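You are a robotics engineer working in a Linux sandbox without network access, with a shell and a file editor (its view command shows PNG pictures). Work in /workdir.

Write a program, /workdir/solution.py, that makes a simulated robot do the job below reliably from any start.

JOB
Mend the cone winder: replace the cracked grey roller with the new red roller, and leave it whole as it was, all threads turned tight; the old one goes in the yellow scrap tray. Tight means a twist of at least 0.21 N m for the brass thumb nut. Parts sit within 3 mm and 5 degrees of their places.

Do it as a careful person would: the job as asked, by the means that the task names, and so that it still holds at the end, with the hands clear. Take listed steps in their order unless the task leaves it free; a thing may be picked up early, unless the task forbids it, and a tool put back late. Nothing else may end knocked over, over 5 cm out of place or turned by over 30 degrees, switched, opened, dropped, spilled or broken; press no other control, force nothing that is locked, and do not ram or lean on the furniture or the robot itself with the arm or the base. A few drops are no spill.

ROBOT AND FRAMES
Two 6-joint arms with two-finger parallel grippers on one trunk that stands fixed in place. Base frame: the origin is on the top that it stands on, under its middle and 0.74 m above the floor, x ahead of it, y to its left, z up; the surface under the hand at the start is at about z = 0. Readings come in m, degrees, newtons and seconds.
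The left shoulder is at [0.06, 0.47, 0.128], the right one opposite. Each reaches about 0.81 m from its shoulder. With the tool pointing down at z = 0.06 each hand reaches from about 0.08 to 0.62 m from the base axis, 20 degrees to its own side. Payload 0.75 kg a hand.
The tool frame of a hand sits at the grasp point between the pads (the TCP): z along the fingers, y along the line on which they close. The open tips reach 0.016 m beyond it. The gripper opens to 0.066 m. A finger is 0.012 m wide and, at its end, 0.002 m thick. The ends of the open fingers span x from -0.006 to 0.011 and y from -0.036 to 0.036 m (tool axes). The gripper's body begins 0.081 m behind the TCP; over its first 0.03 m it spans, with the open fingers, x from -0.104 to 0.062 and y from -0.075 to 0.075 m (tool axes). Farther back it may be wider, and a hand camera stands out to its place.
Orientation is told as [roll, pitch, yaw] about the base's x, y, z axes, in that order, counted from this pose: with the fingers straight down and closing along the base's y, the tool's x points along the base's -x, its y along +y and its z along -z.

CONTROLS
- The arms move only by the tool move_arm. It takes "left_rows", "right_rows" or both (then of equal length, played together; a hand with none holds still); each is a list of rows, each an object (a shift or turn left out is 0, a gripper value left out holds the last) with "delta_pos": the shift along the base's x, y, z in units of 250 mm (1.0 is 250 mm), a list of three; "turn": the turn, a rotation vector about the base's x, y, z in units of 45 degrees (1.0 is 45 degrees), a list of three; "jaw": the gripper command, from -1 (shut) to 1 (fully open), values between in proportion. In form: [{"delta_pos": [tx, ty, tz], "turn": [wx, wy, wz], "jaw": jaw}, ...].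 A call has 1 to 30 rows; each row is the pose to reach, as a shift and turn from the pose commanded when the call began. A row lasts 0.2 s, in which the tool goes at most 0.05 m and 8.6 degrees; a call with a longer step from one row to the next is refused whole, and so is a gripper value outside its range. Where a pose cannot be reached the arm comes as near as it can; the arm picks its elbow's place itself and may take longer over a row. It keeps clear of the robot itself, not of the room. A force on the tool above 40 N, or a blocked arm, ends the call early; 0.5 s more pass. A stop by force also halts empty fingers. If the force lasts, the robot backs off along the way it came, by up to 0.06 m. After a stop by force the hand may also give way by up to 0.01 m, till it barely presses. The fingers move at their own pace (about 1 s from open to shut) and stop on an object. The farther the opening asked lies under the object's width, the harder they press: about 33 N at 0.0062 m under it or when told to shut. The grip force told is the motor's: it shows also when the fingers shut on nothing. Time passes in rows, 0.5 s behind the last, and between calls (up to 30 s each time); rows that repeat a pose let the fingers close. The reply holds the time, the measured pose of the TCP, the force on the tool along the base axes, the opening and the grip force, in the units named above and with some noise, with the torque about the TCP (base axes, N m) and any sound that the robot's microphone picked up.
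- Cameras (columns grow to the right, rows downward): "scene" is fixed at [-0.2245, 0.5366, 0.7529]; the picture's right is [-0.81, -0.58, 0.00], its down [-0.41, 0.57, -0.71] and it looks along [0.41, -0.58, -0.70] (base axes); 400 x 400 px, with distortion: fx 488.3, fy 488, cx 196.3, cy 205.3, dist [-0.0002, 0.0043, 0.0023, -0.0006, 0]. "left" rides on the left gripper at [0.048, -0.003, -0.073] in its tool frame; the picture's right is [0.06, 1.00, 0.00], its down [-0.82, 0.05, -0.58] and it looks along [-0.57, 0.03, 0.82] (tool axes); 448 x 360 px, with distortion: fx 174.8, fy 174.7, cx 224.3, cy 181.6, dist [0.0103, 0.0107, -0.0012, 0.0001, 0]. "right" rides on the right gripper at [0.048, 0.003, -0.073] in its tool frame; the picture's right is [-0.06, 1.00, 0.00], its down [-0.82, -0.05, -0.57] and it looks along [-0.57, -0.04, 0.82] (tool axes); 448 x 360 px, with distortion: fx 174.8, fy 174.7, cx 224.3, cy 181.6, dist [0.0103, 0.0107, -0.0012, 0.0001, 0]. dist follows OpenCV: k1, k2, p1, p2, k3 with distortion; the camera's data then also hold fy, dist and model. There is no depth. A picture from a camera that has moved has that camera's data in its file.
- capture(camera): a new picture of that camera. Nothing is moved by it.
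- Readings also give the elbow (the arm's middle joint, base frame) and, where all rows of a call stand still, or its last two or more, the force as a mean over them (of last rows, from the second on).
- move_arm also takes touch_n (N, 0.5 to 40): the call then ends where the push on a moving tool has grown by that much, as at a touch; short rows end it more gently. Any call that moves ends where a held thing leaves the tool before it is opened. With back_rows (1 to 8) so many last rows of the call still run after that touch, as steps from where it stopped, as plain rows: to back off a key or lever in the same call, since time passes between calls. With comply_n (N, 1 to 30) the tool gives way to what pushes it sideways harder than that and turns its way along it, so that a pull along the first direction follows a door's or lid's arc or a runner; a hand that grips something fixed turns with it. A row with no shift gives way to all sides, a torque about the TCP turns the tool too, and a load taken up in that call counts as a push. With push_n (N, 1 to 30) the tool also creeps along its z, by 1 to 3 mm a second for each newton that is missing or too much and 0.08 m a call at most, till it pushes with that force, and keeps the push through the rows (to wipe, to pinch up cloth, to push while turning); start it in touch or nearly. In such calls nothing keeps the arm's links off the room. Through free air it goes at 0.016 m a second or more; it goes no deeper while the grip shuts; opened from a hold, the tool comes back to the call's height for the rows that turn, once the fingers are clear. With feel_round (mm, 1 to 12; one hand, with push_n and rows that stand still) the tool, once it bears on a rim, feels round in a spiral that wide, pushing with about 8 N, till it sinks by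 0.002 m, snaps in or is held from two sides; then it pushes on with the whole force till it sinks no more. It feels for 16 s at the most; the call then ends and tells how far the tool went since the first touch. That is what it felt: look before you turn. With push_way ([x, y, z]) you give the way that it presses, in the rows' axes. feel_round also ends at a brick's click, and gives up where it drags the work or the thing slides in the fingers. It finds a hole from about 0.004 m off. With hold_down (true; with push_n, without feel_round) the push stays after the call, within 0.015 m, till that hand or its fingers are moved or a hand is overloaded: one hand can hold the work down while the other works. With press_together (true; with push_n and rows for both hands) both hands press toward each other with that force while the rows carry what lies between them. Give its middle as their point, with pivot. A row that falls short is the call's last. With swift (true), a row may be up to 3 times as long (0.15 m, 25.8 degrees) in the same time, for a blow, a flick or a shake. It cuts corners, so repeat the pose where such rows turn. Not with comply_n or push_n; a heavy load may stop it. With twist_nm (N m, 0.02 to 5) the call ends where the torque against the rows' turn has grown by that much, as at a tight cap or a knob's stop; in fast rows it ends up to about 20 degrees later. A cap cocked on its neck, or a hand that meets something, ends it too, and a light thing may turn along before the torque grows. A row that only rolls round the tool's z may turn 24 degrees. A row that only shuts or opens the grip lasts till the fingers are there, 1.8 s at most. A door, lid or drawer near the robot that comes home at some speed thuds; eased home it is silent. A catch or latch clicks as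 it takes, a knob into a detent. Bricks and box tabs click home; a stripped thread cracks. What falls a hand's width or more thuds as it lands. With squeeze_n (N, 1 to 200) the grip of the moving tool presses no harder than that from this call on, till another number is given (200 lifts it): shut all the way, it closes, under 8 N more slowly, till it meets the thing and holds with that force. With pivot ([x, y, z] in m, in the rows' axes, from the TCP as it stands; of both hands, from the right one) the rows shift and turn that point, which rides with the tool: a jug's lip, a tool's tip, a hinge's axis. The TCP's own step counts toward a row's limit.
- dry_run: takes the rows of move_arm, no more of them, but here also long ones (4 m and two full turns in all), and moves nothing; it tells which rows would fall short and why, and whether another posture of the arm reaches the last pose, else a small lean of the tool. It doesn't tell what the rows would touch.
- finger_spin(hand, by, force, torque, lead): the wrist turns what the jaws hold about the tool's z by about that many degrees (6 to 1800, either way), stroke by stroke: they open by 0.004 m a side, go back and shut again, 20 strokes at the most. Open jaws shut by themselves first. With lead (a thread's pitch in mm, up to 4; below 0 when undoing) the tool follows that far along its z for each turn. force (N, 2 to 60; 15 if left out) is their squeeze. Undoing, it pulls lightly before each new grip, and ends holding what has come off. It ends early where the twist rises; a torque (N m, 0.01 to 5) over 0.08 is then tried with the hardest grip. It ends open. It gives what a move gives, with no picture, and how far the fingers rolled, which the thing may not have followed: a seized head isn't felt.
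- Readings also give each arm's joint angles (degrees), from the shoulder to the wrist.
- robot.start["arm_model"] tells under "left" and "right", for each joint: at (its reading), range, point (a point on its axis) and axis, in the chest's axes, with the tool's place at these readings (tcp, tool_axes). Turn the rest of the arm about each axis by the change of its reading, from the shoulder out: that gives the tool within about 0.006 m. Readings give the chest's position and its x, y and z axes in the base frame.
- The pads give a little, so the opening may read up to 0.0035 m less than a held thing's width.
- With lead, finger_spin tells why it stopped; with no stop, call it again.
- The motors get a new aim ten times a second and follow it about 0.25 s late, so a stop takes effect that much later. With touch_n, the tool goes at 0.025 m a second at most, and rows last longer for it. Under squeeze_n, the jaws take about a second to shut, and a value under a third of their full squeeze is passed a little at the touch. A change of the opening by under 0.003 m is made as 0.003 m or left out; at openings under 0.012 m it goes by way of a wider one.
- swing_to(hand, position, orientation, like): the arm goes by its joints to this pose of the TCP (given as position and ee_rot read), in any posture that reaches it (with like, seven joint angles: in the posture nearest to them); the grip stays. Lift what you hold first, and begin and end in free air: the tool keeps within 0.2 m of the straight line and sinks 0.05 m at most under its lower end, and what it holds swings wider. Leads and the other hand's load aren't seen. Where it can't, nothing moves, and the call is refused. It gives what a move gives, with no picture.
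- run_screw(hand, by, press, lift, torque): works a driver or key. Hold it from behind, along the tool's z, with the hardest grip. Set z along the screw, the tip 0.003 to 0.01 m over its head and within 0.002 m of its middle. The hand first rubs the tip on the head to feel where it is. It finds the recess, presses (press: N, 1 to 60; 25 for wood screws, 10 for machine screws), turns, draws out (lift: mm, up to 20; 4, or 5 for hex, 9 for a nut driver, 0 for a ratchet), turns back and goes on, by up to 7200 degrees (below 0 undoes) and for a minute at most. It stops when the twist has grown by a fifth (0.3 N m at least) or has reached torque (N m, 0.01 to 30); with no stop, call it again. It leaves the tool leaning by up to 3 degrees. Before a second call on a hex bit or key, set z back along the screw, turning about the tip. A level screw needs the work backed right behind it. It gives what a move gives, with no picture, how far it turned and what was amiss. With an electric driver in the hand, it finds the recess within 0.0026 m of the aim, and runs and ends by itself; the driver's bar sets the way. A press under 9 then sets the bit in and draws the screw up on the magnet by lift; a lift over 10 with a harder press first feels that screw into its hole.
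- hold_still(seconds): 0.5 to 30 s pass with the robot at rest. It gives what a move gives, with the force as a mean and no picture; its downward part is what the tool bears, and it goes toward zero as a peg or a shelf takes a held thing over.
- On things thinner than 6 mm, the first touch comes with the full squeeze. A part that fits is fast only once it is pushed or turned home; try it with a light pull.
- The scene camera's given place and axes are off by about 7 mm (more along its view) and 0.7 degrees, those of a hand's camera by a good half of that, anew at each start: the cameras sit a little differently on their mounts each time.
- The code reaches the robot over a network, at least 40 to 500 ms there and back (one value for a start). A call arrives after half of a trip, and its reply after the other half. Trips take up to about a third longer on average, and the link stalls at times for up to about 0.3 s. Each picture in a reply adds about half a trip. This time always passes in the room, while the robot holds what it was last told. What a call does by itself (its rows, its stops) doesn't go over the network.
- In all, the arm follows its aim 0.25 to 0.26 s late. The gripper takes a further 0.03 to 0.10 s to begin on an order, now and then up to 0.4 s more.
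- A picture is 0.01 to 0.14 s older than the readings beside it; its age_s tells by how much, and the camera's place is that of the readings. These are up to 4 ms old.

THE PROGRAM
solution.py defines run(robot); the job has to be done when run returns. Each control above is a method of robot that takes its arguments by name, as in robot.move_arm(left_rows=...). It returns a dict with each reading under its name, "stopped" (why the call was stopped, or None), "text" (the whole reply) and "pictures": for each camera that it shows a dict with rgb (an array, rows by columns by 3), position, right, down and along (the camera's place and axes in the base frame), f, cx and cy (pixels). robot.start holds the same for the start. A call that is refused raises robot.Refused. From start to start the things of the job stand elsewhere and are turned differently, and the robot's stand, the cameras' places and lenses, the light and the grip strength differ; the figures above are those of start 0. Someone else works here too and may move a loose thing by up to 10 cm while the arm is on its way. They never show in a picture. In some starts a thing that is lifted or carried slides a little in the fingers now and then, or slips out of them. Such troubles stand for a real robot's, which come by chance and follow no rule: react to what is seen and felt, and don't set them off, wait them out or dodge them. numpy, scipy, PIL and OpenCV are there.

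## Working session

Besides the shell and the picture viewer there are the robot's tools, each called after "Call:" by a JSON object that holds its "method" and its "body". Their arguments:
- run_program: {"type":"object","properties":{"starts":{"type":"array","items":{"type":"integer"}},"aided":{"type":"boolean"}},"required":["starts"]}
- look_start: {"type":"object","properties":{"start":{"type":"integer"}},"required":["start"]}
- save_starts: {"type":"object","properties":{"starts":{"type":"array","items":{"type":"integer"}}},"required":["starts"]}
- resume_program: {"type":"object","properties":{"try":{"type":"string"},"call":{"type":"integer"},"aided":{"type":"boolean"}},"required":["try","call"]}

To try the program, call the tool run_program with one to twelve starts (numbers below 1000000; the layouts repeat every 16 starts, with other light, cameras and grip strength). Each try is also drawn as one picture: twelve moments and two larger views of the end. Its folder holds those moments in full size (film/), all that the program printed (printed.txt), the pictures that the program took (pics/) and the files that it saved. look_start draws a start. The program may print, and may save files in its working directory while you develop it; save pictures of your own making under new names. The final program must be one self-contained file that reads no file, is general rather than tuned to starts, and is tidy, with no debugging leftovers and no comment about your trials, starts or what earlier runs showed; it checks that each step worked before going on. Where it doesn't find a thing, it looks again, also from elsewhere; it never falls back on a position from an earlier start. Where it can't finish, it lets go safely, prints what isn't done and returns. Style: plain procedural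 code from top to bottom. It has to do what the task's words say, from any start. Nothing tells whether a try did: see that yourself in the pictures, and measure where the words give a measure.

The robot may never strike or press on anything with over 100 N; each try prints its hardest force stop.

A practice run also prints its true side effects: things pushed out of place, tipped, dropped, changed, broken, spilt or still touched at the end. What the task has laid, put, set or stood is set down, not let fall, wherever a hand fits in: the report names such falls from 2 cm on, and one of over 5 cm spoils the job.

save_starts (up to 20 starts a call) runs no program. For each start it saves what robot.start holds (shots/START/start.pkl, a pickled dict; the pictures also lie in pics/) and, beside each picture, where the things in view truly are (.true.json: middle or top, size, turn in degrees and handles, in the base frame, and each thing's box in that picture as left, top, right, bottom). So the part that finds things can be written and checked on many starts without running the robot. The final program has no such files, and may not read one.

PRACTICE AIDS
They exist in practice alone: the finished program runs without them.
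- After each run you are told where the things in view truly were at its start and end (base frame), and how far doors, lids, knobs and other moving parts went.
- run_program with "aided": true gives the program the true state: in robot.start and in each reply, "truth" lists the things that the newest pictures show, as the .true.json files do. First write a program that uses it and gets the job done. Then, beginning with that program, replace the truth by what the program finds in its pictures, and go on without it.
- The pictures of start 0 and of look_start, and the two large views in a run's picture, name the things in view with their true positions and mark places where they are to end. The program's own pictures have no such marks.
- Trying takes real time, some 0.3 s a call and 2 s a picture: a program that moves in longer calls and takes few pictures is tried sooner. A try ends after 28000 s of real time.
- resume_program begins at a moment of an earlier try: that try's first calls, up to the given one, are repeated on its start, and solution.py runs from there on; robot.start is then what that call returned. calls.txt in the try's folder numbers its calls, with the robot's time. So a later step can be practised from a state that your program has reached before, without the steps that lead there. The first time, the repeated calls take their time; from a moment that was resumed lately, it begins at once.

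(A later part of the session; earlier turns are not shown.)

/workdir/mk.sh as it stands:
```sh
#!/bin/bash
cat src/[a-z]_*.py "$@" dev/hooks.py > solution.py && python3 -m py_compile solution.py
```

```bash
cd /workdir && sed -n 400,790p src/f_job.py
```

```text
def take_from_table(job, arm, name):
    """Takes a loose part from above; one that lies ready on the turning spot is taken with the hand leaning."""
    kind, pose = locate(job, arm, name)
    spot, goal = job.spots["turning"], reach_for(job, arm, name, kind, pose)
    must(goal is not None, "there is no room for the fingers beside the %s" % name)
    pose = flat(*pose[:2, 3], yaw_of(pose if FORMS[kind].period == ONE_WAY else goal), pose[2, 3])
    if kind != name and apart(pose, spot) < 0.025 and abs(yaw_of(pose) - yaw_of(spot)) < 20 * DEG:
        move(arm, raised(pose @ inverse(grip_on(kind, TURNING_LEAN)), 0.025))
        found = refind(capture(arm), kind, pose)
        must(is_good(found, 25), "the %s is not where it was" % name)
        pose = level(found.pose, found.pose[2, 3])
        goal = pose @ inverse(grip_on(kind, TURNING_LEAN))
    must(slide(arm, goal, PAD) and settle(arm, goal, PAD, height=1 * MM), "the hand did not get down to the %s" % name)
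    shut_on(arm, kind, inverse(arm.pose) @ pose)
    arm.grip[1, 3] = 0
    del job.places[name]
    move(arm, raised(arm.pose, 0.02), 0.01)
    see_grip(arm, capture(arm))


def set_down(job, arm, name, spot):
    """Lowers the held part onto a spot until it rests there, lets go and draws back."""
    go_over(job, arm, spot @ inverse(arm.grip))
    move(arm, raised(spot, 0.02) @ inverse(arm.grip), 0.02)
    see_grip(arm, capture(arm))
    move(arm, raised(spot, 0.008) @ inverse(arm.grip), 0.005)
    slide(arm, raised(spot, -10 * MM) @ inverse(arm.grip), foot(arm), 3.5 * MM, 2.5)
    job.places[name] = arm.held, level(arm.pose @ arm.grip, spot[2, 3])
    let_go(arm)
    move(arm, raised(arm.pose, 0.035), 0.01)


def check_place(job, arm, name):
    kind, pose = job.places[name]
    found = refind(capture(arm), kind, pose)
    must(is_good(found, 30), "the %s is not where it was put" % name)
    job.places[name] = kind, found.pose


def lay_on_turning_spot(job, arm, name):
    """Lays a fallen part ready for turning or, where the hand has taken it leaning, gives it a quarter turn."""
    spot = job.spots["turning"]
    if abs(lean_of(arm) - TURNING_LEAN) < 6 * DEG:
        spot = spot @ frame(turn([0, -np.pi / 2, 0]), (0, 0, -corners_of(*FORMS[arm.held].shape)[:, 0].min()))
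    set_down(job, arm, name, spot)


# ---------------------------------------------------------------- parts on the winder

def on_winder(arm, name, grip, lift=0.0, yaw=0.0, aside=(0, 0)):
    """The tool's pose that has a part, held so, this far over its place on the winder."""
    return arm.winder @ PARTS[name].seat @ flat(*aside, yaw, lift) @ inverse(grip)


def over_seat(arm):
    """The held part's pose, seen from its place on the winder."""
    return inverse(arm.winder @ PARTS[arm.held].seat) @ arm.pose @ arm.grip


def lift_of(arm):
    return over_seat(arm)[2, 3]


def way_in(arm, name):
    """The grip on a part on the winder and its yaw; the left hand has to lean to reach that far."""
    if arm.name == "right":
        return grip_on(name), 0.0
    seat = arm.winder @ PARTS[name].seat
    return grip_on(name, max(lean_to(arm, *seat[:2, 3]), 0)), polar(arm, seat[:3, 3])[1] - yaw_of(seat)


def come_down_to(job, arm, name):
    """Brings the open fingers round a part that sits on the winder."""
    (grip, yaw), lift = way_in(arm, name), job.fitted[name]
    arm.jaw = 1.0
    go_over(job, arm, on_winder(arm, name, grip, lift, yaw))
    look(job, arm)
    arm.jaw = 2 * opening_for(name) / OPEN - 1
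    move(arm, on_winder(arm, name, grip, lift + 0.03, yaw))
    look(job, arm)
    must(slide(arm, on_winder(arm, name, grip, lift, yaw), PAD), "the hand did not get down to the %s" % name)


def draw_off(job, arm):
    """Lifts the held part straight up until it is clear of the winder; False if it sticks."""
    name = arm.held
    clear = (0.058 if "nut" in name else 0.098) + 8 * MM - PARTS[name].seat[2, 3]
    goal = on_winder(arm, name, arm.grip, clear, yaw_of(over_seat(arm)))
    went = slide(arm, goal, foot(arm), (3 if "nut" in name else 8) * MM, 7)
    check_hold(arm)
    if went:
        arm.tied = False
        job.fitted.pop(name, None)
        look(job, arm)
    return went


def take_off(job, arm, name):
    come_down_to(job, arm, name)
    grip, yaw = way_in(arm, name)
    goal = on_winder(arm, name, grip, job.fitted[name], yaw)
    must(settle(arm, goal, PAD, 0.5 * MM), "the hand did not get round the %s" % name)
    shut_on(arm, name, inverse(arm.pose) @ goal @ grip)
    arm.tied = True
    look(job, arm)
    must(draw_off(job, arm), "the %s sticks" % name)


TRIES = np.array([(0, 0), (0, 0), (0, 0), (1, 0), (-1, 0), (0, 1), (0, -1), (0, 0), (1, 1), (-1, -1), (1, -1),
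                  (-1, 1), (2, 0), (-2, 0)]) * 0.7 * MM


def pass_tip(job, arm, tip):
    """Lowers the held part over a tip, trying round about where it is blocked."""
    name = arm.held
    entry = tip - PARTS[name].seat[2, 3]
    if lift_of(arm) < entry - 2.5 * MM:
        return
    for aside in TRIES:
        if lift_of(arm) < entry + 2 * MM:
            dip(arm, lift_of(arm) - entry - 4 * MM)
        else:
            slide(arm, on_winder(arm, name, arm.grip, entry + 4 * MM), foot(arm))
        look(job, arm)
        settle(arm, on_winder(arm, name, arm.grip, entry + 3 * MM, 0, aside), foot(arm), 0.3 * MM)
        arm.tied = True
        dip(arm, lift_of(arm) - entry + 7 * MM)
        look(job, arm)
        if lift_of(arm) < entry - 2.8 * MM:
            return
    raise Trouble("the %s does not go on" % name)


def put_on(job, arm):
    """Lowers the held part onto its place, a nut onto the start of its thread, and lets go."""
    name = arm.held
    rest = FREE if "nut" in name else 0.0
    go_over(job, arm, on_winder(arm, name, arm.grip))
    look(job, arm)
    if rest:
        move(arm, on_winder(arm, name, arm.grip, 0.022), 0.02)
    for tip in PARTS[name].tips:
        pass_tip(job, arm, tip)
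    for _ in range(2):
        if lift_of(arm) > rest + 1 * MM:
            slide(arm, on_winder(arm, name, arm.grip, rest - 4 * MM), foot(arm), (3 if rest else 6) * MM, 6)
            look(job, arm)
    must(lift_of(arm) < 8 * MM, "the %s does not go down" % name)
    let_go(arm, 0.009 if rest else 0.016)
    job.fitted[name] = rest


def check_seat(job, arm, name):
    if lowest(arm, arm.pose) < PARTS[name].seat[2, 3] + FORMS[name].hold:
        slide(arm, raised(arm.pose, 0.02), PAD, 0.01)
    offset = seat_offset(job, arm, name, [0.0])
    must(offset is not None and np.linalg.norm(offset[:3]) < 2.5 * MM, "the %s does not sit in its place" % name)


# ---------------------------------------------------------------- the thumb nuts

SWING = 45 * DEG     # the open fingers clear the roller's pin within this roll to either side
FACET = 45 * DEG     # the turn from one of a nut's flats to the next
STEP = 0.23 * MM     # what a stroke from side to side lifts a nut
FREE = 5.5 * MM      # the length of the thread
TIGHT = 0.38         # the wrist's torque, its own friction included, at a nut that is well over 0.21 N m


def grip_nut(job, arm, name, yaw):
    grip = grip_on(name)
    goal = on_winder(arm, name, grip, job.fitted[name], yaw)
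    must(settle(arm, goal, PAD, 0.8 * MM, 2.5 * MM, 6), "the hand is held up at the %s" % name)
    shut_on(arm, name, inverse(arm.pose) @ goal @ grip, 200)
    arm.tied = True


def roll(arm, by, **options):
    """Turns the hand about its own axis, counter-clockwise from above, the other joints slack."""
    q = arm.q.copy()
    q[5] += by * np.sign(forward(arm, q)[1][5, 5])
    return step_to(arm, q, **options)


def unscrew(job, arm, name):
    come_down_to(job, arm, name)
    for stroke in range(int(job.fitted[name] / STEP) + 1, 45):
        grip_nut(job, arm, name, -SWING)
        must(roll(arm, 2 * SWING), "the %s does not turn" % name)
        job.fitted[name] = min(stroke * STEP, FREE)
        let_go(arm, 0.009)
        if stroke % 5 == 1:
            look(job, arm)
        if stroke > 24 and stroke % 3 == 0:
            grip_nut(job, arm, name, 0.0)
            look(job, arm)
            if draw_off(job, arm):
                return
            let_go(arm, 0.009)
    raise Trouble("the %s does not come off" % name)


def run_down(job, arm, name):
    """Turns a nut clockwise, stroke by stroke, until it meets the bar; gives the hand's yaw there."""
    for stroke in range(1, 40):
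        grip_nut(job, arm, name, SWING)
        free = roll(arm, -2 * SWING, twist_nm=0.25)
        yaw = yaw_of(over_seat(arm))
        let_go(arm, 0.009)
        job.fitted[name] = max(job.fitted[name] - STEP, 0)
        if stroke % 4 == 0 or not free:
            offset = seat_offset(job, arm, name, [job.fitted[name]])
            must(offset is not None, "the %s is not on its stud" % name)
            job.fitted[name] = np.clip(offset[2], 0, FREE)
            if not free and offset[2] < 1.2 * MM:
                return yaw
    raise Trouble("the %s does not run down" % name)


def tighten(job, arm, name, yaw):
    """Turns a nut on by its flats, in small steps, until two readings in a row show it tight; gives their torque."""
    job.fitted[name] = 0.0
    for _ in range(4):
        grip_nut(job, arm, name, yaw % FACET)
        torques = [0.0]
        while len(torques) < 14 and min(torques[-2:]) < TIGHT:
            goal = on_winder(arm, name, grip_on(name), 0, yaw_of(over_seat(arm)) - 2.5 * DEG)
            must(nudge(arm, goal, PAD, 0), "the hand is held up at the %s" % name)
            torques.append(arm.reply[arm.name + "_ft_torque"][2])
        yaw = yaw_of(over_seat(arm))
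        let_go(arm, 0.009)
        if min(torques[-2:]) >= TIGHT:
            return np.mean(torques[-2:])
        look(job, arm)
    raise Trouble("the %s does not get tight" % name)


# ---------------------------------------------------------------- the steps of the job

def prepare(job, arm, name):
    """Moves the other arm out of the way, finds the winder and calibrates this arm on it."""
    retire(job, job.left if arm is job.right else job.right)
    if arm is job.right:
        go_over(job, arm, shift(0.2, -0.2, 0.26) @ down(0))
    find_winder(job, arm, UNKNOWN)
    must(survey(job, arm), "the %s arm's looks at the winder don't agree" % arm.name)
    arm.jaw = 1.0
    if arm is job.right:
        find_spare(job, arm, "red roller")
        choose_spots(job, arm)


def fetch(job, arm, name):
    """Gets the part into the hand from wherever it is; one that has fallen over and goes back on is righted."""
    if not arm.held and name in job.fitted:
        (unscrew if "nut" in name else take_off)(job, arm, name)
    for _ in range(7):
        if arm.held and (name == "grey roller" or arm.held == name and abs(lean_of(arm)) < 10 * DEG):
            return
        if arm.held:
            lay_on_turning_spot(job, arm, name)
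        take_from_table(job, arm, name)
    raise Trouble("the %s does not stand upright" % name)


def park(job, arm, name):
    fetch(job, arm, name)
    set_down(job, arm, name, job.spots[name])
    check_place(job, arm, name)


def in_tray(arm, tray):
    """The held part's spot in the middle of the tray, turned so that the hand leans across its arm."""
    yaw = polar(arm, tray[:3, 3])[1] + 90 * DEG - yaw_of(inverse(arm.grip))
    return flat(*tray[:2, 3], yaw, tray[2, 3] + 4 * MM)


def scrap(job, arm, name):
    tray = find_tray(job, arm)
    fetch(job, arm, name)
    job.spots[name] = in_tray(arm, tray)
    go_over(job, arm, job.spots[name] @ inverse(arm.grip))
    view = capture(arm)
    found = fit(view, TRAY, level(tray, tray[2, 3]), UNKNOWN / 2, blind(arm, view), (12, 8, 5, 3, 2, 2))
    must(is_good(found, 50), "the tray is not where it was")
    set_down(job, arm, name, in_tray(arm, found.pose))
    check_place(job, arm, name)
    retire(job, arm)


def refit(job, arm, name):
    if arm.held or job.fitted.get(name) != 0:
        fetch(job, arm, name)
        put_on(job, arm)
    check_seat(job, arm, name)


def screw_on(job, arm, name):
    if name in job.fitted:
        come_down_to(job, arm, name)
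    else:
        fetch(job, arm, name)
        put_on(job, arm)
    torque = tighten(job, arm, name, run_down(job, arm, name))
    nudge(arm, on_winder(arm, name, grip_on(name)), PAD, 0)
    check_seat(job, arm, name)
    print("The %s is tight: the wrist read %.2f N m." % (name, torque))


def recover(job, arm, name):
    """Frees the hand from the winder, and looks where the winder is now and whether the part is on it."""
    if arm.held and not holds(arm):
        job.places[name] = name, level(arm.pose)
        let_go(arm)
    if arm.tied and ("nut" in name and name in job.fitted or not draw_off(job, arm)):
        let_go(arm, 0.009)
    if apart(arm.pose, arm.winder) > 0.15 and name not in job.fitted:
        return
    grip, yaw = way_in(arm, name)
    go_over(job, arm, on_winder(arm, name, grip, 0, yaw))
    try:
        look(job, arm)
    except Trouble:
        find_winder(job, arm, LOOSE)
        go_over(job, arm, on_winder(arm, name, grip, 0, yaw))
    if not arm.held:
        set_jaw(arm, OPEN)
        tips = PARTS[name].tips - PARTS[name].seat[2, 3]
        offset = seat_offset(job, arm, name, [0.0, FREE, *tips[tips < 0.03]])
        job.fitted.pop(name, None)
        job.places.setdefault(name, (name, level(arm.pose)))
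        if offset is not None:
            del job.places[name]
            job.fitted[name] = np.clip(offset[2], 0, FREE) if "nut" in name else offset[2] * (offset[2] > 2 * MM)


def give_up(job, arm, name):
    """Leaves what the hand holds on the winder or sets it down, and takes the hand away."""
    try:
        if arm.held and holds(arm) and not arm.tied:
            set_down(job, arm, name, job.spots[name if arm is job.left else "turning"])
        if arm.held:
            let_go(arm, 0.009)
        retire(job, arm)
    except (Trouble, arm.robot.Refused) as trouble:
        print("The hand is not clear: %s." % trouble)


STEPS = [
    ("calibrate the right arm", prepare, "right", None),
    ("take off the cone core", park, "right", "core"),
    ("unscrew the far nut", park, "right", "far nut"),
    ("unscrew the near nut", park, "right", "near nut"),
    ("take off the bar", park, "right", "bar"),
    ("calibrate the left arm", prepare, "left", None),
    ("put the grey roller in the tray", scrap, "left", "grey roller"),
    ("fit the red roller", refit, "right", "red roller"),
    ("put the bar back", refit, "right", "bar"),
    ("screw the far nut tight", screw_on, "right", "far nut"),
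    ("screw the near nut tight", screw_on, "right", "near nut"),
    ("put the cone core back", refit, "right", "core"),
    ("take the hand away", lambda job, arm, name: retire(job, arm), "right", None),
]


def carry_out(job, step, arm, name):
    for attempt in range(6):
        try:
            if attempt and name:
                recover(job, arm, name)
            step(job, arm, name)
            return True
        except (Trouble, arm.robot.Refused) as trouble:
            print("Trouble: %s." % trouble)
    give_up(job, arm, name)
    return False


def run(robot):
    job = SimpleNamespace(left=make_arm(robot, "left"), right=make_arm(robot, "right"), places={}, spots={},
                          fitted={name: 0.0 for name in PARTS if name != "red roller"})
    for done, (_, step, side, name) in enumerate(STEPS):
        if not carry_out(job, step, getattr(job, side), name):
            print("Not done: %s." % "; ".join(text for text, *_ in STEPS[done:]))
            return
    print("The winder is mended.")
```

```bash
cd /workdir && cat dev/hooks.py dev/resume.py dev/t/drop.py dev/t/turn.py dev/sf.py dev/brief.sh; ls dev dev/t
```

```text
# ======== development hooks (not part of the final program)
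import pickle as _pickle, time as _time, traceback as _tb, copy as _copy
_LOG=[];_FITS=[];_STATES=[];_J={};_DEPTH=[0]
class _Proxy:
    def __init__(s,r): s._r=r;s.start=r.start;s.Refused=r.Refused
    def __getattr__(s,n):
        f=getattr(s._r,n)
        def g(**k):
            try: r=f(**k)
            except s._r.Refused as e:
                print('REFUSED',n,e);_LOG.append((n,k,e.args));raise
            _LOG.append((n,k,r))
            extra=[l for l in r['text'].split('\n') if l and not l.startswith(('clock','left_','right_','chest','taken','stops so far')) and 'joints allow' not in l and 'stops so far' not in l]
            if (r.get('stopped') or extra) and n!='dry_run': _say('!! %s t=%s stopped=%s %s'%(n,r.get('clock'),r.get('stopped'),' | '.join(extra)[:300]))
            return r
        return g
np.set_printoptions(precision=2,suppress=True,linewidth=200)
_OUT=[]
def _say(s):
    line='%4d %s%s'%(len(_LOG),' '*_DEPTH[0],s);_OUT.append(line)
    if s.startswith(('XX','!!')) and 'torque grew' not in s and not ('out of reach' in s and sum('out of reach' in o for o in _OUT)>3): print(line[:150])
def fmt(e): return '[%s | %s]'%(' '.join('%.1f'%v for v in e[:3]*1e3),' '.join('%.1f'%v for v in e[3:]/DEG))
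_fit=fit
def fit(view,bodies,guess,sigma,mask,*a,**k):
    f=_fit(view,bodies,guess,sigma,mask,*a,**k)
    n=[i+1 for i,l in enumerate(_LOG) if l[0]=='capture' and any(p is view.picture for p in l[2]['pictures'].values())]
    found,_=match_edges(view,bodies,f.pose,mask,2);cam=inverse(f.pose)@view.camera
    _FITS.append(dict(call=n[0] if n else 0,uv=project(view,cam,found[:,:3]),miss=edge_misses(view,cam,found),share=f.share,count=f.count,pose=f.pose,guess=guess,camera=view.camera,tool=view.tool,width=view.width,nb=len(bodies),fitted=dict(_J['job'].fitted) if _J else None,sigma=sigma))
    return f
def _last(): F=_FITS[-1];return 'f%d %.2f/%d'%(len(_FITS)-1,F['share'],F['count'])
def _arm(a):
    r=a.reply;n=a.name
    return 'w %.1f F %s b %.1f Tz %.2f'%(a.width*1e3,np.round(r[n+'_contact_force']).astype(int),support(a),r[n+'_ft_torque'][2])
def _freeze(job):
    d={k:v for k,v in vars(job).items() if k not in('left','right')}
    for n in('left','right'): d[n]={k:v for k,v in vars(getattr(job,n)).items() if k not in('robot',)}
    return _copy.deepcopy(d)
def _wrap(name,after=None,head=False):
    if name not in globals(): return
    f=globals()[name]
    def g(*a,**k):
        if a and hasattr(a[0],'fitted'): _J['job']=a[0]
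        if head:
            _say('%s %s'%(name,[x for x in a if isinstance(x,str)] or ''));_DEPTH[0]+=1
            if _J: _STATES.append((len(_LOG),name,_freeze(_J['job'])))
        try: r=f(*a,**k)
        except Trouble as t:
            if not hasattr(t,'told'): t.told=1;_say('XX %s: %s'%(name,t))
            raise
        finally:
            if head: _DEPTH[0]-=1
        if after:
            s=after(r,*a,**k)
            if s: _say(s)
        return r
    g.__name__=name;globals()[name]=g
def _look(r,job,arm,*a,**k):
    s='look %s W %s'%(_last(),fmt(np.r_[arm.winder[:3,3],Rotation.from_matrix(arm.winder[:3,:3]).as_euler('xyz')]))
    if arm.held:
        F=_FITS[-2];s+=' held %.2f/%d grip %s seat %s'%(F['share'],F['count'],fmt(gap(np.eye(4),inverse(grip_on(arm.held))@arm.grip)),fmt(gap(np.eye(4),inverse(arm.winder@PARTS[arm.held].seat)@arm.pose@arm.grip)))
    return s
for _n in 'choose_spots screw_on lay_on_turning_spot close_in give_up take_off unscrew set_down take_from_table put_on run_down pass_tip draw_off locate retire tighten recover park scrap refit prepare'.split(): _wrap(_n,head=True)
_wrap('look',_look)
_wrap('slide',lambda r,arm,goal,point=(0,0,0),*a,**k:'slide %s %s %s'%(r,fmt(miss_at(arm.pose,goal,point)),_arm(arm)))
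_wrap('settle',lambda r,arm,goal,point=(0,0,0),*a,**k:'settle %s %s'%(r,fmt(miss_at(arm.pose,goal,point))) if not r or len(a)<3 else None)
_wrap('survey',lambda r,job,arm:'survey %s %s mount %s zeros %s shares %s'%(r,arm.name,fmt(arm.cal[:6]),arm.cal[6:12]/DEG,[round(F['share'],2) for F in _FITS[-8:]]))
_wrap('seat_offset',lambda r,job,arm,name,lifts:'seat %s %s %s'%(name,_last(),r is not None and fmt(r)))
def _loose(r,job,arm,view,name,near,radius,*a):
    n=5*(1+2*len(PARTS[name].falls));i0=len(_FITS)-n
    best=['f%d %.2f/%d z%.0f'%(i0+k,F['share'],F['count'],F['pose'][2,3]*1e3) for j in range(0,n,5) for k,F in [max(list(enumerate(_FITS[-n:]))[j:j+5],key=lambda e:e[1]['share']*(e[1]['count']>=25))]]
    return 'loose %s best %s'%([(k,(p[:3,3]*1e3).round().tolist(),round(yaw_of(p)/DEG)) for k,p in r[:2]],best)
_wrap('see_loose',_loose)
_wrap('reach_for',lambda r,*a:'no reach' if r is None else 'reach yaw %.0f tilt %.0f'%(yaw_of(r)/DEG,np.arccos(min(1,-r[2,2]))/DEG) if abs(abs(yaw_of(r))-90*DEG)>5*DEG or r[2,2]>-0.99 else None)
_wrap('go_over',lambda r,job,arm,goal:'carried at %.0f'%(1e3*lowest(arm,arm.pose)) if arm.held else None)
_wrap('choose_spots',lambda r,job,arm:'spots %s'%{k:v[:2,3] for k,v in job.spots.items()})
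_wrap('check_place',lambda r,job,arm,name:'stands %s %s'%(_last(),fmt(gap(_FITS[-1]['guess'],_FITS[-1]['pose']))))
_wrap('take_from_table',lambda r,job,arm,name:'took %s %s grip %s w %.1f'%(arm.held,_last(),fmt(gap(np.eye(4),inverse(grip_on(arm.held))@arm.grip)),arm.width*1e3))
_wrap('dip',lambda r,arm,depth:'dip %.1f -> %s %s'%(depth*1e3,fmt(gap(np.eye(4),over_seat(arm))),_arm(arm)))
_wrap('nudge',lambda r,arm,goal,point=None,rise=None,**k:'step Tz %.2f w %.1f %s'%(arm.reply[arm.name+'_ft_torque'][2],arm.width*1e3,fmt(gap(np.eye(4),over_seat(arm)))) if arm.held and _STATES and _STATES[-1][1]=='tighten' else None)
def _roll(r,arm,by,**k):
    name=arm.held;rel=inverse(arm.winder@PARTS[name].seat)@arm.pose@grip_on(name)
    if abs(by)<10*DEG: return 'step Tz %.2f w %.1f'%(arm.reply[arm.name+'_ft_torque'][2],arm.width*1e3)
    return 'roll %s %s %s'%(r,fmt(gap(np.eye(4),rel)),_arm(arm))
_wrap('roll',_roll)
STEPS=[(t,globals().get(s.__name__,s),a,b) for t,s,a,b in STEPS]
def _thaw(d,robot):
    job=SimpleNamespace(**d)
    for n in('left','right'): setattr(job,n,SimpleNamespace(robot=robot,**d[n]))
    _J['job']=job
    return job
_SENDS=[];_send=send
def send(arm,path,plays,**k):
    q0,p0=arm.q,arm.play.copy();r=_send(arm,path,plays,**k)
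    _SENDS.append((len(_LOG),arm.name,q0,path[-1],p0,plays[-1],arm.q,arm.effort,arm.tied,arm.width,support(arm),arm.pose));return r
_run=run
def run(robot):
    t=_time.process_time()
    try: _run(_Proxy(robot))
    except Exception as e: print('EXC',repr(e),[(f.name,f.lineno) for f in _tb.extract_tb(e.__traceback__) if f.name!='g'])
    finally:
        open('trace.txt','w').write('\n'.join(_OUT)+'\n')
        _pickle.dump((_J.get('start',robot.start),_LOG,_FITS,_STATES,_freeze(_J['job']) if _J else None,_SENDS),open('log.pkl','wb'));print('cpu',round(_time.process_time()-t,1),'calls',len(_LOG),'pics',sum(l[0]=='capture' for l in _LOG))
# resume.py RUN            -> lists states
# resume.py RUN IDX body.py -> builds solution.py that thaws that state and runs body(job)
import sys,pickle,base64,subprocess,zlib
run=sys.argv[1]
L=pickle.load(open('/workdir/runs/%s/log.pkl'%run,'rb'))
if len(sys.argv)==2:
    for i,(c,n,d) in enumerate(L[3]): print(i,c,n,d['right']['held'],d['left']['held'],list(d['fitted']))
    print('end',len(L[1]));sys.exit()
c,n,d=(len(L[1]),'end',L[4]) if sys.argv[2]=='end' else L[3][int(sys.argv[2])]
st={k:v for k,v in L[0].items()}
st['pictures']={k:{a:b for a,b in p.items() if a!='rgb'} for k,p in st['pictures'].items()}
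blob=base64.b64encode(zlib.compress(pickle.dumps((d,st,c)))).decode()
body=open(sys.argv[3]).read()
open('/tmp/res.py','w').write('\n\n'+body+'''
def run(robot):
    import base64,zlib
    d,st,c=_pickle.loads(zlib.decompress(base64.b64decode(%r)))
    _J['start']=st;_LOG.extend([('skip',{},None)]*c)
    practice(_thaw(d,robot))
'''%blob)
subprocess.check_call(['./mk.sh','/tmp/res.py']);print('resume at call',c,n)
def drop_at(job,arm,name,x,y,yaw,lean,h):
    fetch(job,arm,name)
    goal=at_height(arm,shift(x,y,0.1)@down(yaw*DEG,lean*DEG),h)
    go_over(job,arm,goal);move(arm,goal)
    set_jaw(arm,OPEN);arm.robot.hold_still(seconds=1.5)
    print('dropped',name,x,y,yaw,lean,h,len(_LOG))
def again(job,step,arm,name):
    for attempt in range(2):
        try:
            recover(job,arm,name);step(job,arm,name);print('OK',name,len(_LOG));return True
        except (Trouble,arm.robot.Refused) as t: print('Trouble',t)
    return False
def tip_over(job,arm,name):
    """test aid: quarter-turns a part at the turning spot"""
    spot=job.spots['turning']
    if not arm.held: take_from_table(job,arm,name)
    set_down(job,arm,name,spot)
    kind,pose=locate(job,arm,name);pose=flat(*pose[:2,3],yaw_of(spot),pose[2,3])
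    goal=pose@inverse(grip_on(kind,TURNING_LEAN));move(arm,raised(goal,0.025))
    slide(arm,goal,PAD);settle(arm,goal,PAD,height=1*MM);shut_on(arm,kind,inverse(arm.pose)@pose);del job.places[name]
    move(arm,raised(arm.pose,0.02),0.01);see_grip(arm,capture(arm));lay_on_turning_spot(job,arm,name)
    print('tipped',len(_LOG))
# show fits: sf.py RUN [-z half] f1 f2 ...   (matched edge points, green = inlier)
exec(open('/workdir/dev/lib.py').read())
run=sys.argv[1];args=sys.argv[2:];half=None
if args[0]=='-z': half=int(args[1]);args=args[2:]
start,LOG,FITS=load(run)
ps=[]
for a in args:
    F=FITS[int(a.lstrip('f'))];v=view_of(LOG,F);uv=F['uv'];ok=np.abs(F['miss'])<0.7
    h=half or 180
    c=(uv.min(0)+uv.max(0))/2 if len(uv) else np.array([224,180])
    x0=int(np.clip(c[0]-h,0,448-2*h));y0=int(np.clip(c[1]-h,0,360-2*h))
    im=zoom(v.picture['rgb'],(x0,y0,x0+2*h,y0+2*h),s=480/(2*h),step=0,pts=[(uv[ok],(0,255,0)),(uv[~ok],(0,0,255))])
    im=np.ascontiguousarray(im[::-1,::-1]);cv2.putText(im,'%s call %d %.2f/%d'%(a,F['call'],F['share'],F['count']),(3,14),0,0.5,(255,0,255));ps.append(im)
grid(ps,min(3,len(ps)))
#!/bin/bash
# brief.sh RUN from to : compact trace
awk -v a=${2:-0} -v b=${3:-99999} '$1>=a && $1<=b' /workdir/runs/$1/trace.txt | grep -v "close_in \|locate \[\| take_from_table \[\|settle True\|carried\|set_down \[\|slide True" | sed -E "s/\), \('[^]]*\], -?[0-9]+\)\]/)..]/; s/'//g; s/ +/ /g; s/\.0,/,/g; s/\.0\]/]/g" | cut -c1-${4:-170}
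dev:
an1.py
an2.py
an3.py
ba.py
ba2.py
ba3.py
brief.sh
calls.py
clr.py
common.py
core.py
ed.py
eng.py
fing.py
fing2.py
hooks.py
hue.py
hue2.py
kfit.py
kin.py
lead.py
lib.py
names.py
off1.py
pic.py
plane.py
plot.py
pnp.py
reach.py
resume.py
se1.py
sends.py
sf.py
sh1.py
sh2.py
sil.py
t
t1.py
t2.py
t3.py
top.py
tq.py
tq2.py
tq3.py
tq4.py
tq5.py
tq6.py
v1.py
v2.py
v3.py
v4.py
views.pkl
views2.pkl
vis.py
x1.py
x2.py
x3.py
x4.py
x5.py
x6.py
zoom.py

dev/t:
drop.py
turn.py
```

```bash
cd /workdir && cp -r src src_034 && ./mk.sh && python3 dev/sf.py 034_start11 -z 80 f660 f683 f693; dev/brief.sh 034_start11 500 600 250
```

```text
 501 loose [(red roller, [496, -612, 2], 1)] best [f551 0.93/80 z2, f556 0.25/17 z-11, f561 0.17/14 z1, f566 0.40/26 z-6, f572 0.42/28 z2]
 504 loose [(red roller, [496, -612, 3], 0)] best [f576 0.96/98 z3, f581 0.13/14 z9, f586 0.11/11 z2, f591 0.41/30 z-5, f600 0.39/30 z1]
 507 loose [(red roller, [496, -613, 4], -2)] best [f601 0.90/111 z4, f606 0.14/16 z-6, f611 0.10/13 z6, f620 0.36/27 z-19, f621 0.35/32 z1]
 520 lay_on_turning_spot [red roller]
 526 slide False [0.9 -0.2 -16.4 | -0.2 0.5 -0] w 14.5 F [ 17 -17 4] b 7.7 Tz 0.27
 528 recover [red roller]
 528 park [red roller]
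 531 loose [(lying roller, [494, -619, 16], -89)..] best [f628 0.27/26 z18, f633 0.73/59 z4, f638 0.60/45 z12, f643 0.60/47 z3, f648 0.75/62 z16]
 534 loose [(roller on its rim, [494, -619, 2], -90)..] best [f653 0.23/26 z11, f660 0.77/75 z2, f665 0.58/50 z9, f668 0.42/42 z10, f673 0.48/50 z13]
 537 loose [] best [f678 0.18/26 z11, f683 0.32/33 z12, f690 0.23/32 z8, f693 0.43/54 z2, f698 0.34/45 z8]
 540 loose [(lying roller, [495, -619, 15], -89)..] best [f703 0.29/22 z6, f708 0.61/40 z0, f713 0.57/35 z15, f718 0.60/38 z-2, f723 0.88/59 z15]
 542 loose [(roller on its rim, [494, -619, 3], -90)..] best [f728 0.28/26 z11, f733 0.77/63 z3, f738 0.57/43 z12, f743 0.52/43 z7, f748 0.63/53 z13]
 545 loose [(roller on its rim, [494, -619, 3], -90)..] best [f753 0.22/25 z10, f758 0.82/84 z3, f763 0.61/55 z8, f768 0.44/44 z2, f773 0.47/52 z12]
 548 loose [] best [f778 0.21/31 z12, f784 0.32/33 z14, f792 0.22/30 z8, f793 0.38/47 z2, f798 0.36/47 z8]
 551 loose [(roller on its rim, [496, -625, -3], -102)..] best [f803 0.28/31 z-3, f812 0.64/34 z-3, f813 0.15/10 z-2, f819 0.63/53 z1, f823 0.35/18 z-2]
 554 loose [] best [f828 0.00/0 z0, f833 0.00/0 z0, f838 0.00/0 z0, f843 0.00/0 z0, f848 0.00/0 z0]
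 556 loose [] best [f853 0.00/0 z0, f858 0.00/0 z0, f863 0.00/0 z0, f868 0.00/0 z0, f873 0.00/0 z0]
 558 loose [] best [f878 0.21/10 z-2, f883 0.35/14 z1, f888 0.00/0 z0, f894 0.55/31 z-0, f898 0.00/0 z0]
 558 XX locate: the red roller is not to be seen within reach
 558 recover [red roller]
 560 look f903 1.00/302 W [171.9 -38.2 -0.2 | 0.1 -0.0 -73]
 562 look f904 1.00/297 W [171.8 -38.1 -0.1 | 0.1 -0.0 -73]
 562 seat red roller f906 0.00/0 False
 562 park [red roller]
 566 loose [(roller on its rim, [494, -619, 3], -90)..] best [f907 0.27/28 z17, f912 0.74/63 z3, f919 0.60/47 z11, f922 0.60/52 z13, f927 0.66/58 z16]
 569 loose [(roller on its rim, [494, -619, 3], -90)..] best [f932 0.23/26 z11, f937 0.71/69 z3, f942 0.62/54 z9, f947 0.40/38 z2, f952 0.47/50 z13]
 572 loose [] best [f957 0.18/27 z11, f962 0.36/42 z-2, f969 0.23/32 z9, f972 0.46/56 z2, f977 0.34/45 z8]
 575 loose [(lying roller, [495, -619, 16], -89)..] best [f982 0.32/24 z3, f987 0.70/46 z1, f992 0.57/35 z14, f997 0.66/40 z-2, f1002 0.85/57 z16]
 577 loose [(roller on its rim, [495, -619, 3], -90)..] best [f1007 0.27/26 z14, f1012 0.79/64 z3, f1017 0.59/44 z11, f1022 0.58/47 z7, f1027 0.67/56 z12]
 580 loose [(roller on its rim, [494, -619, 3], -90)..] best [f1032 0.22/25 z11, f1037 0.77/80 z3, f1042 0.61/56 z8, f1047 0.44/44 z1, f1052 0.47/52 z13]
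 583 loose [] best [f1057 0.18/26 z11, f1063 0.35/41 z-2, f1068 0.21/29 z7, f1072 0.47/58 z2, f1077 0.45/63 z11]
 586 loose [(roller on its rim, [495, -625, -1], -102)..] best [f1082 0.31/34 z-3, f1090 0.62/33 z-1, f1096 0.59/54 z11, f1098 0.62/53 z1, f1102 0.29/14 z-0]
 589 loose [] best [f1107 0.00/0 z0, f1112 0.00/0 z0, f1117 0.00/0 z0, f1122 0.00/0 z0, f1127 0.00/0 z0]
 591 loose [] best [f1132 0.00/0 z0, f1137 0.00/0 z0, f1142 0.00/0 z0, f1147 0.00/0 z0, f1152 0.00/0 z0]
 593 loose [] best [f1157 0.20/10 z-1, f1162 0.31/11 z4, f1167 0.00/0 z0, f1175 0.59/34 z-1, f1177 0.00/0 z0]
 593 XX locate: the red roller is not to be seen within reach
```

View /workdir/pics/m.png

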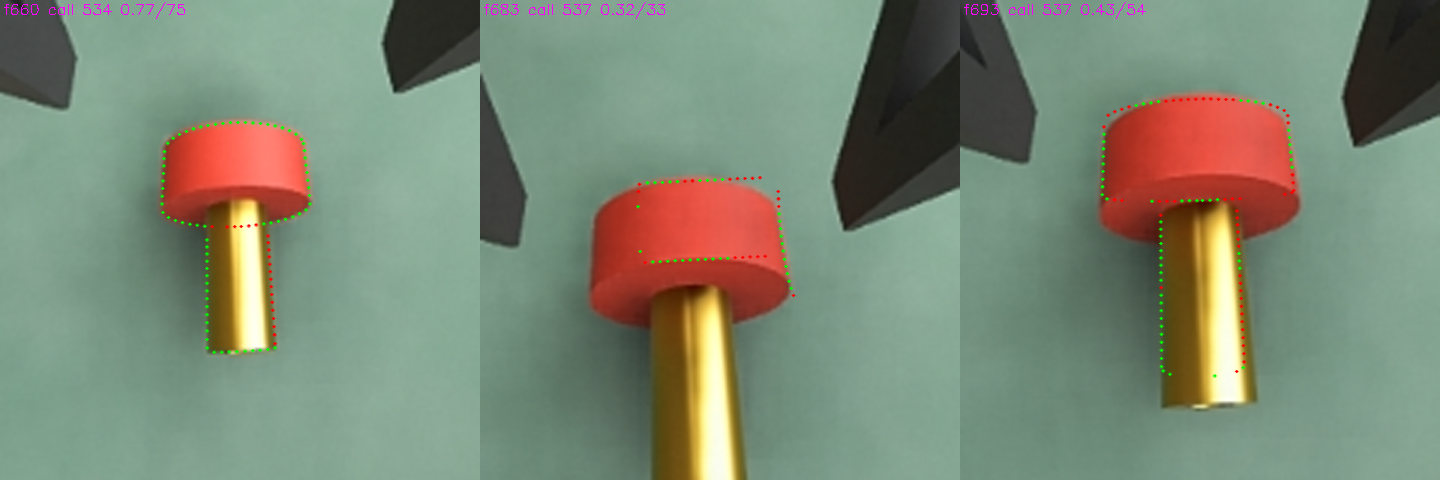

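Call:
{"method": "run_program", "body": {"starts": [12,14,15,16]}}

```text
start 12: the program ran to its end; ended at 2228 s after 1174 calls; force stops 0; side effects: none; picture: runs/035_start12/film.png
truly, at the start (base frame, m): blue winder base middle [0.173, 0.006, 0.052], turned -122.0 degrees; crank wheel middle [0.197, 0.045, 0.043], turned -122.0 degrees; new red roller middle [0.123, -0.224, 0.03], turned -84.0 degrees; bridge bar middle [0.159, -0.017, 0.044], turned -122.0 degrees; cream winding core middle [0.159, -0.017, 0.099], turned -122.0 degrees; brass thumb nut middle [0.119, 0.008, 0.055], turned -122.0 degrees; brass thumb nut middle [0.199, -0.042, 0.055], turned -122.0 degrees; cracked grey roller middle [0.159, -0.017, 0.042], turned -122.0 degrees; scrap top [0.12, 0.257, 0.004], turned -123.0 degrees; cone winder leaflet middle [0.439, -0.065, 0.133], turned -91.0 degrees; spares board middle [0.123, -0.224, 0.003], turned -84.0 degrees; yellow scrap tray middle [0.12, 0.257, 0.013], turned -123.0 degrees
truly, at the end (base frame, m): blue winder base middle [0.173, 0.004, 0.052], turned -121.0 degrees; crank wheel middle [0.196, 0.042, 0.043], turned -121.0 degrees; new red roller middle [0.159, -0.02, 0.042], turned -115.0 degrees; bridge bar middle [0.159, -0.02, 0.044], turned -121.0 degrees; cream winding core middle [0.16, -0.02, 0.099], turned -121.0 degrees; brass thumb nut middle [0.119, 0.005, 0.055], turned 101.0 degrees; brass thumb nut middle [0.199, -0.044, 0.055], turned 87.0 degrees; cracked grey roller middle [0.122, 0.26, 0.028], turned 81.0 degrees; scrap top [0.12, 0.256, 0.004], turned -123.0 degrees; yellow scrap tray middle [0.12, 0.256, 0.013], turned -123.0 degrees; blue towel middle [0.29, 0.566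, 0.026], its own corners [[0.234, 0.48, 0.009], [0.267, 0.535, 0.001], [0.325, 0.65, 0.001], [0.23, 0.53, 0.014]], 16% lying open; spares board middle [0.123, -0.224, 0.003], turned -84.0 degrees; cone winder leaflet middle [0.439, -0.065, 0.133], turned -91.0 degrees
 551  XX check_place: the grey roller is not where it was put
Trouble: the grey roller is not where it was put.
The far nut is tight: the wrist read 0.46 N m.
The near nut is tight: the wrist read 0.43 N m.
The winder is mended.
cpu 29.7 calls 1174 pics 139

start 14: the program ran to its end; ended at 1245 s after 600 calls; force stops 0; side effects: none; picture: runs/035_start14/film.png
truly, at the start (base frame, m): blue winder base middle [0.181, -0.075, 0.052], turned -99.0 degrees; crank wheel middle [0.189, -0.03, 0.043], turned -99.0 degrees; new red roller middle [0.18, -0.326, 0.03], turned -70.0 degrees; bridge bar middle [0.177, -0.102, 0.044], turned -99.0 degrees; cream winding core middle [0.177, -0.102, 0.099], turned -99.0 degrees; brass thumb nut middle [0.131, -0.094, 0.055], turned -99.0 degrees; brass thumb nut middle [0.223, -0.109, 0.055], turned -99.0 degrees; cracked grey roller middle [0.177, -0.102, 0.042], turned -99.0 degrees; scrap top [0.106, 0.243, 0.004], turned -111.0 degrees; blue towel middle [0.29, 0.516, 0.026], its own corners [[0.234, 0.43, 0.009], [0.267, 0.485, 0.001], [0.325, 0.6, 0.001], [0.23, 0.48, 0.014]], 16% lying open; spares board middle [0.18, -0.326, 0.003], turned -70.0 degrees; cone winder leaflet middle [0.422, 0.007, 0.133], turned -80.0 degrees; yellow scrap tray middle [0.106, 0.243, 0.013], turned -111.0 degrees
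truly, at the end (base frame, m): blue winder base middle [0.181, -0.076, 0.052], turned -99.0 degrees; crank wheel middle [0.187, -0.031, 0.043], turned -99.0 degrees; new red roller middle [0.18, -0.326, 0.03], turned -70.0 degrees; bridge bar middle [0.305, -0.63, 0.004], turned -92.0 degrees; cream winding core middle [0.388, -0.557, 0.043], turned -92.0 degrees; brass thumb nut middle [0.356, -0.484, 0.008], turned -115.0 degrees; brass thumb nut middle [0.302, -0.483, 0.008], turned -115.0 degrees; cracked grey roller middle [0.107, 0.245, 0.028], turned -11.0 degrees; scrap top [0.106, 0.243, 0.004], turned -111.0 degrees; spares board middle [0.18, -0.326, 0.003], turned -70.0 degrees; yellow scrap tray middle [0.106, 0.243, 0.013], turned -111.0 degrees; cone winder leaflet middle [0.422, 0.007, 0.133], turned -80.0 degrees
 509  XX check_place: the grey roller is not where it was put
Trouble: the grey roller is not where it was put.
 528    XX locate: the grey roller is not to be seen within reach
Trouble: the grey roller is not to be seen within reach.
 545    XX locate: the grey roller is not to be seen within reach
Trouble: the grey roller is not to be seen within reach.
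 563    XX locate: the grey roller is not to be seen within reach
Trouble: the grey roller is not to be seen within reach.
 581    XX locate: the grey roller is not to be seen within reach
Trouble: the grey roller is not to be seen within reach.
 599    XX locate: the grey roller is not to be seen within reach
Trouble: the grey roller is not to be seen within reach.
Not done: put the grey roller in the tray; fit the red roller; put the bar back; screw the far nut tight; screw the near nut tight; put the cone core back; take the hand away.
cpu 53.7 calls 600 pics 105

start 15: the program ran to its end; ended at 1457 s after 710 calls; force stops 0; side effects: none; picture: runs/035_start15/film.png
truly, at the start (base frame, m): blue winder base middle [0.185, -0.103, 0.052], turned -96.0 degrees; crank wheel middle [0.19, -0.059, 0.043], turned -96.0 degrees; new red roller middle [0.219, -0.371, 0.03], turned -101.0 degrees; bridge bar middle [0.182, -0.131, 0.044], turned -96.0 degrees; cream winding core middle [0.182, -0.131, 0.099], turned -96.0 degrees; brass thumb nut middle [0.135, -0.126, 0.055], turned -96.0 degrees; brass thumb nut middle [0.228, -0.136, 0.055], turned -96.0 degrees; cracked grey roller middle [0.182, -0.131, 0.042], turned -96.0 degrees; scrap top [0.218, 0.229, 0.004], turned -74.0 degrees; blue towel middle [0.29, 0.466, 0.026], its own corners [[0.234, 0.38, 0.009], [0.267, 0.435, 0.001], [0.325, 0.55, 0.001], [0.23, 0.43, 0.014]], 16% lying open; spares board middle [0.219, -0.371, 0.003], turned -101.0 degrees; yellow scrap tray middle [0.218, 0.229, 0.013], turned -74.0 degrees; cone winder leaflet middle [0.417, -0.103, 0.133], turned -92.0 degrees
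truly, at the end (base frame, m): blue winder base middle [0.184, -0.104, 0.052], turned -96.0 degrees; crank wheel middle [0.188, -0.06, 0.043], turned -96.0 degrees; new red roller middle [0.219, -0.371, 0.03], turned -101.0 degrees; bridge bar middle [0.303, -0.615, 0.004], turned -89.0 degrees; cream winding core middle [0.38, -0.538, 0.043], turned -89.0 degrees; brass thumb nut middle [0.348, -0.466, 0.008], turned -113.0 degrees; brass thumb nut middle [0.292, -0.467, 0.008], turned -113.0 degrees; cracked grey roller middle [0.219, 0.227, 0.028], turned -97.0 degrees; scrap top [0.218, 0.226, 0.004], turned -74.0 degrees; spares board middle [0.219, -0.371, 0.003], turned -101.0 degrees; blue towel middle [0.29, 0.466, 0.026], its own corners [[0.234, 0.38, 0.009], [0.267, 0.435, 0.001], [0.325, 0.55, 0.001], [0.23, 0.43, 0.014]], 16% lying open; yellow scrap tray middle [0.218, 0.226, 0.013], turned -74.0 degrees; cone winder leaflet middle [0.417, -0.103, 0.133], turned -92.0 degrees
 534  XX check_place: the grey roller is not where it was put
Trouble: the grey roller is not where it was put.
 566  XX check_place: the grey roller is not where it was put
Trouble: the grey roller is not where it was put.
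 600  XX check_place: the grey roller is not where it was put
Trouble: the grey roller is not where it was put.
 634  XX check_place: the grey roller is not where it was put
Trouble: the grey roller is not where it was put.
 673  XX check_place: the grey roller is not where it was put
Trouble: the grey roller is not where it was put.
 708  XX check_place: the grey roller is not where it was put
Trouble: the grey roller is not where it was put.
Not done: put the grey roller in the tray; fit the red roller; put the bar back; screw the far nut tight; screw the near nut tight; put the cone core back; take the hand away.
cpu 26.7 calls 710 pics 105

start 16: the program ran to its end; ended at 2622 s after 1242 calls; force stops 0; side effects: none; picture: runs/035_start16/film.png
truly, at the start (base frame, m): blue winder base middle [0.163, 0.037, 0.052], turned -79.0 degrees; crank wheel middle [0.155, 0.082, 0.043], turned -79.0 degrees; new red roller middle [0.213, -0.262, 0.03], turned -116.0 degrees; bridge bar middle [0.169, 0.01, 0.044], turned -79.0 degrees; cream winding core middle [0.169, 0.01, 0.099], turned -79.0 degrees; brass thumb nut middle [0.122, 0.002, 0.055], turned -79.0 degrees; brass thumb nut middle [0.215, 0.019, 0.055], turned -79.0 degrees; cracked grey roller middle [0.169, 0.01, 0.042], turned -79.0 degrees; scrap top [0.159, 0.291, 0.004], turned -92.0 degrees; cone winder leaflet middle [0.43, -0.08, 0.133], turned -85.0 degrees; spares board middle [0.213, -0.262, 0.003], turned -116.0 degrees; yellow scrap tray middle [0.159, 0.291, 0.013], turned -92.0 degrees
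truly, at the end (base frame, m): blue winder base middle [0.163, 0.035, 0.052], turned -80.0 degrees; crank wheel middle [0.155, 0.079, 0.043], turned -80.0 degrees; new red roller middle [0.167, 0.007, 0.042], turned -102.0 degrees; bridge bar middle [0.167, 0.007, 0.044], turned -80.0 degrees; cream winding core middle [0.168, 0.007, 0.099], turned -84.0 degrees; brass thumb nut middle [0.121, -0.001, 0.055], turned 145.0 degrees; brass thumb nut middle [0.214, 0.016, 0.055], turned 146.0 degrees; cracked grey roller middle [0.159, 0.287, 0.028], turned 28.0 degrees; scrap top [0.16, 0.286, 0.004], turned -92.0 degrees; yellow scrap tray middle [0.16, 0.286, 0.013], turned -92.0 degrees; spares board middle [0.213, -0.262, 0.003], turned -116.0 degrees; blue towel middle [0.29, 0.566, 0.026], its own corners [[0.234, 0.48, 0.009], [0.267, 0.535, 0.001], [0.325, 0.65, 0.001], [0.23, 0.53, 0.014]], 16% lying open; cone winder leaflet middle [0.43, -0.08, 0.133], turned -85.0 degrees
 540  XX check_place: the grey roller is not where it was put
Trouble: the grey roller is not where it was put.
 578  XX check_place: the grey roller is not where it was put
Trouble: the grey roller is not where it was put.
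 611  XX check_place: the grey roller is not where it was put
Trouble: the grey roller is not where it was put.
The far nut is tight: the wrist read 0.43 N m.
The near nut is tight: the wrist read 0.40 N m.
The winder is mended.
cpu 34.2 calls 1242 pics 157
```

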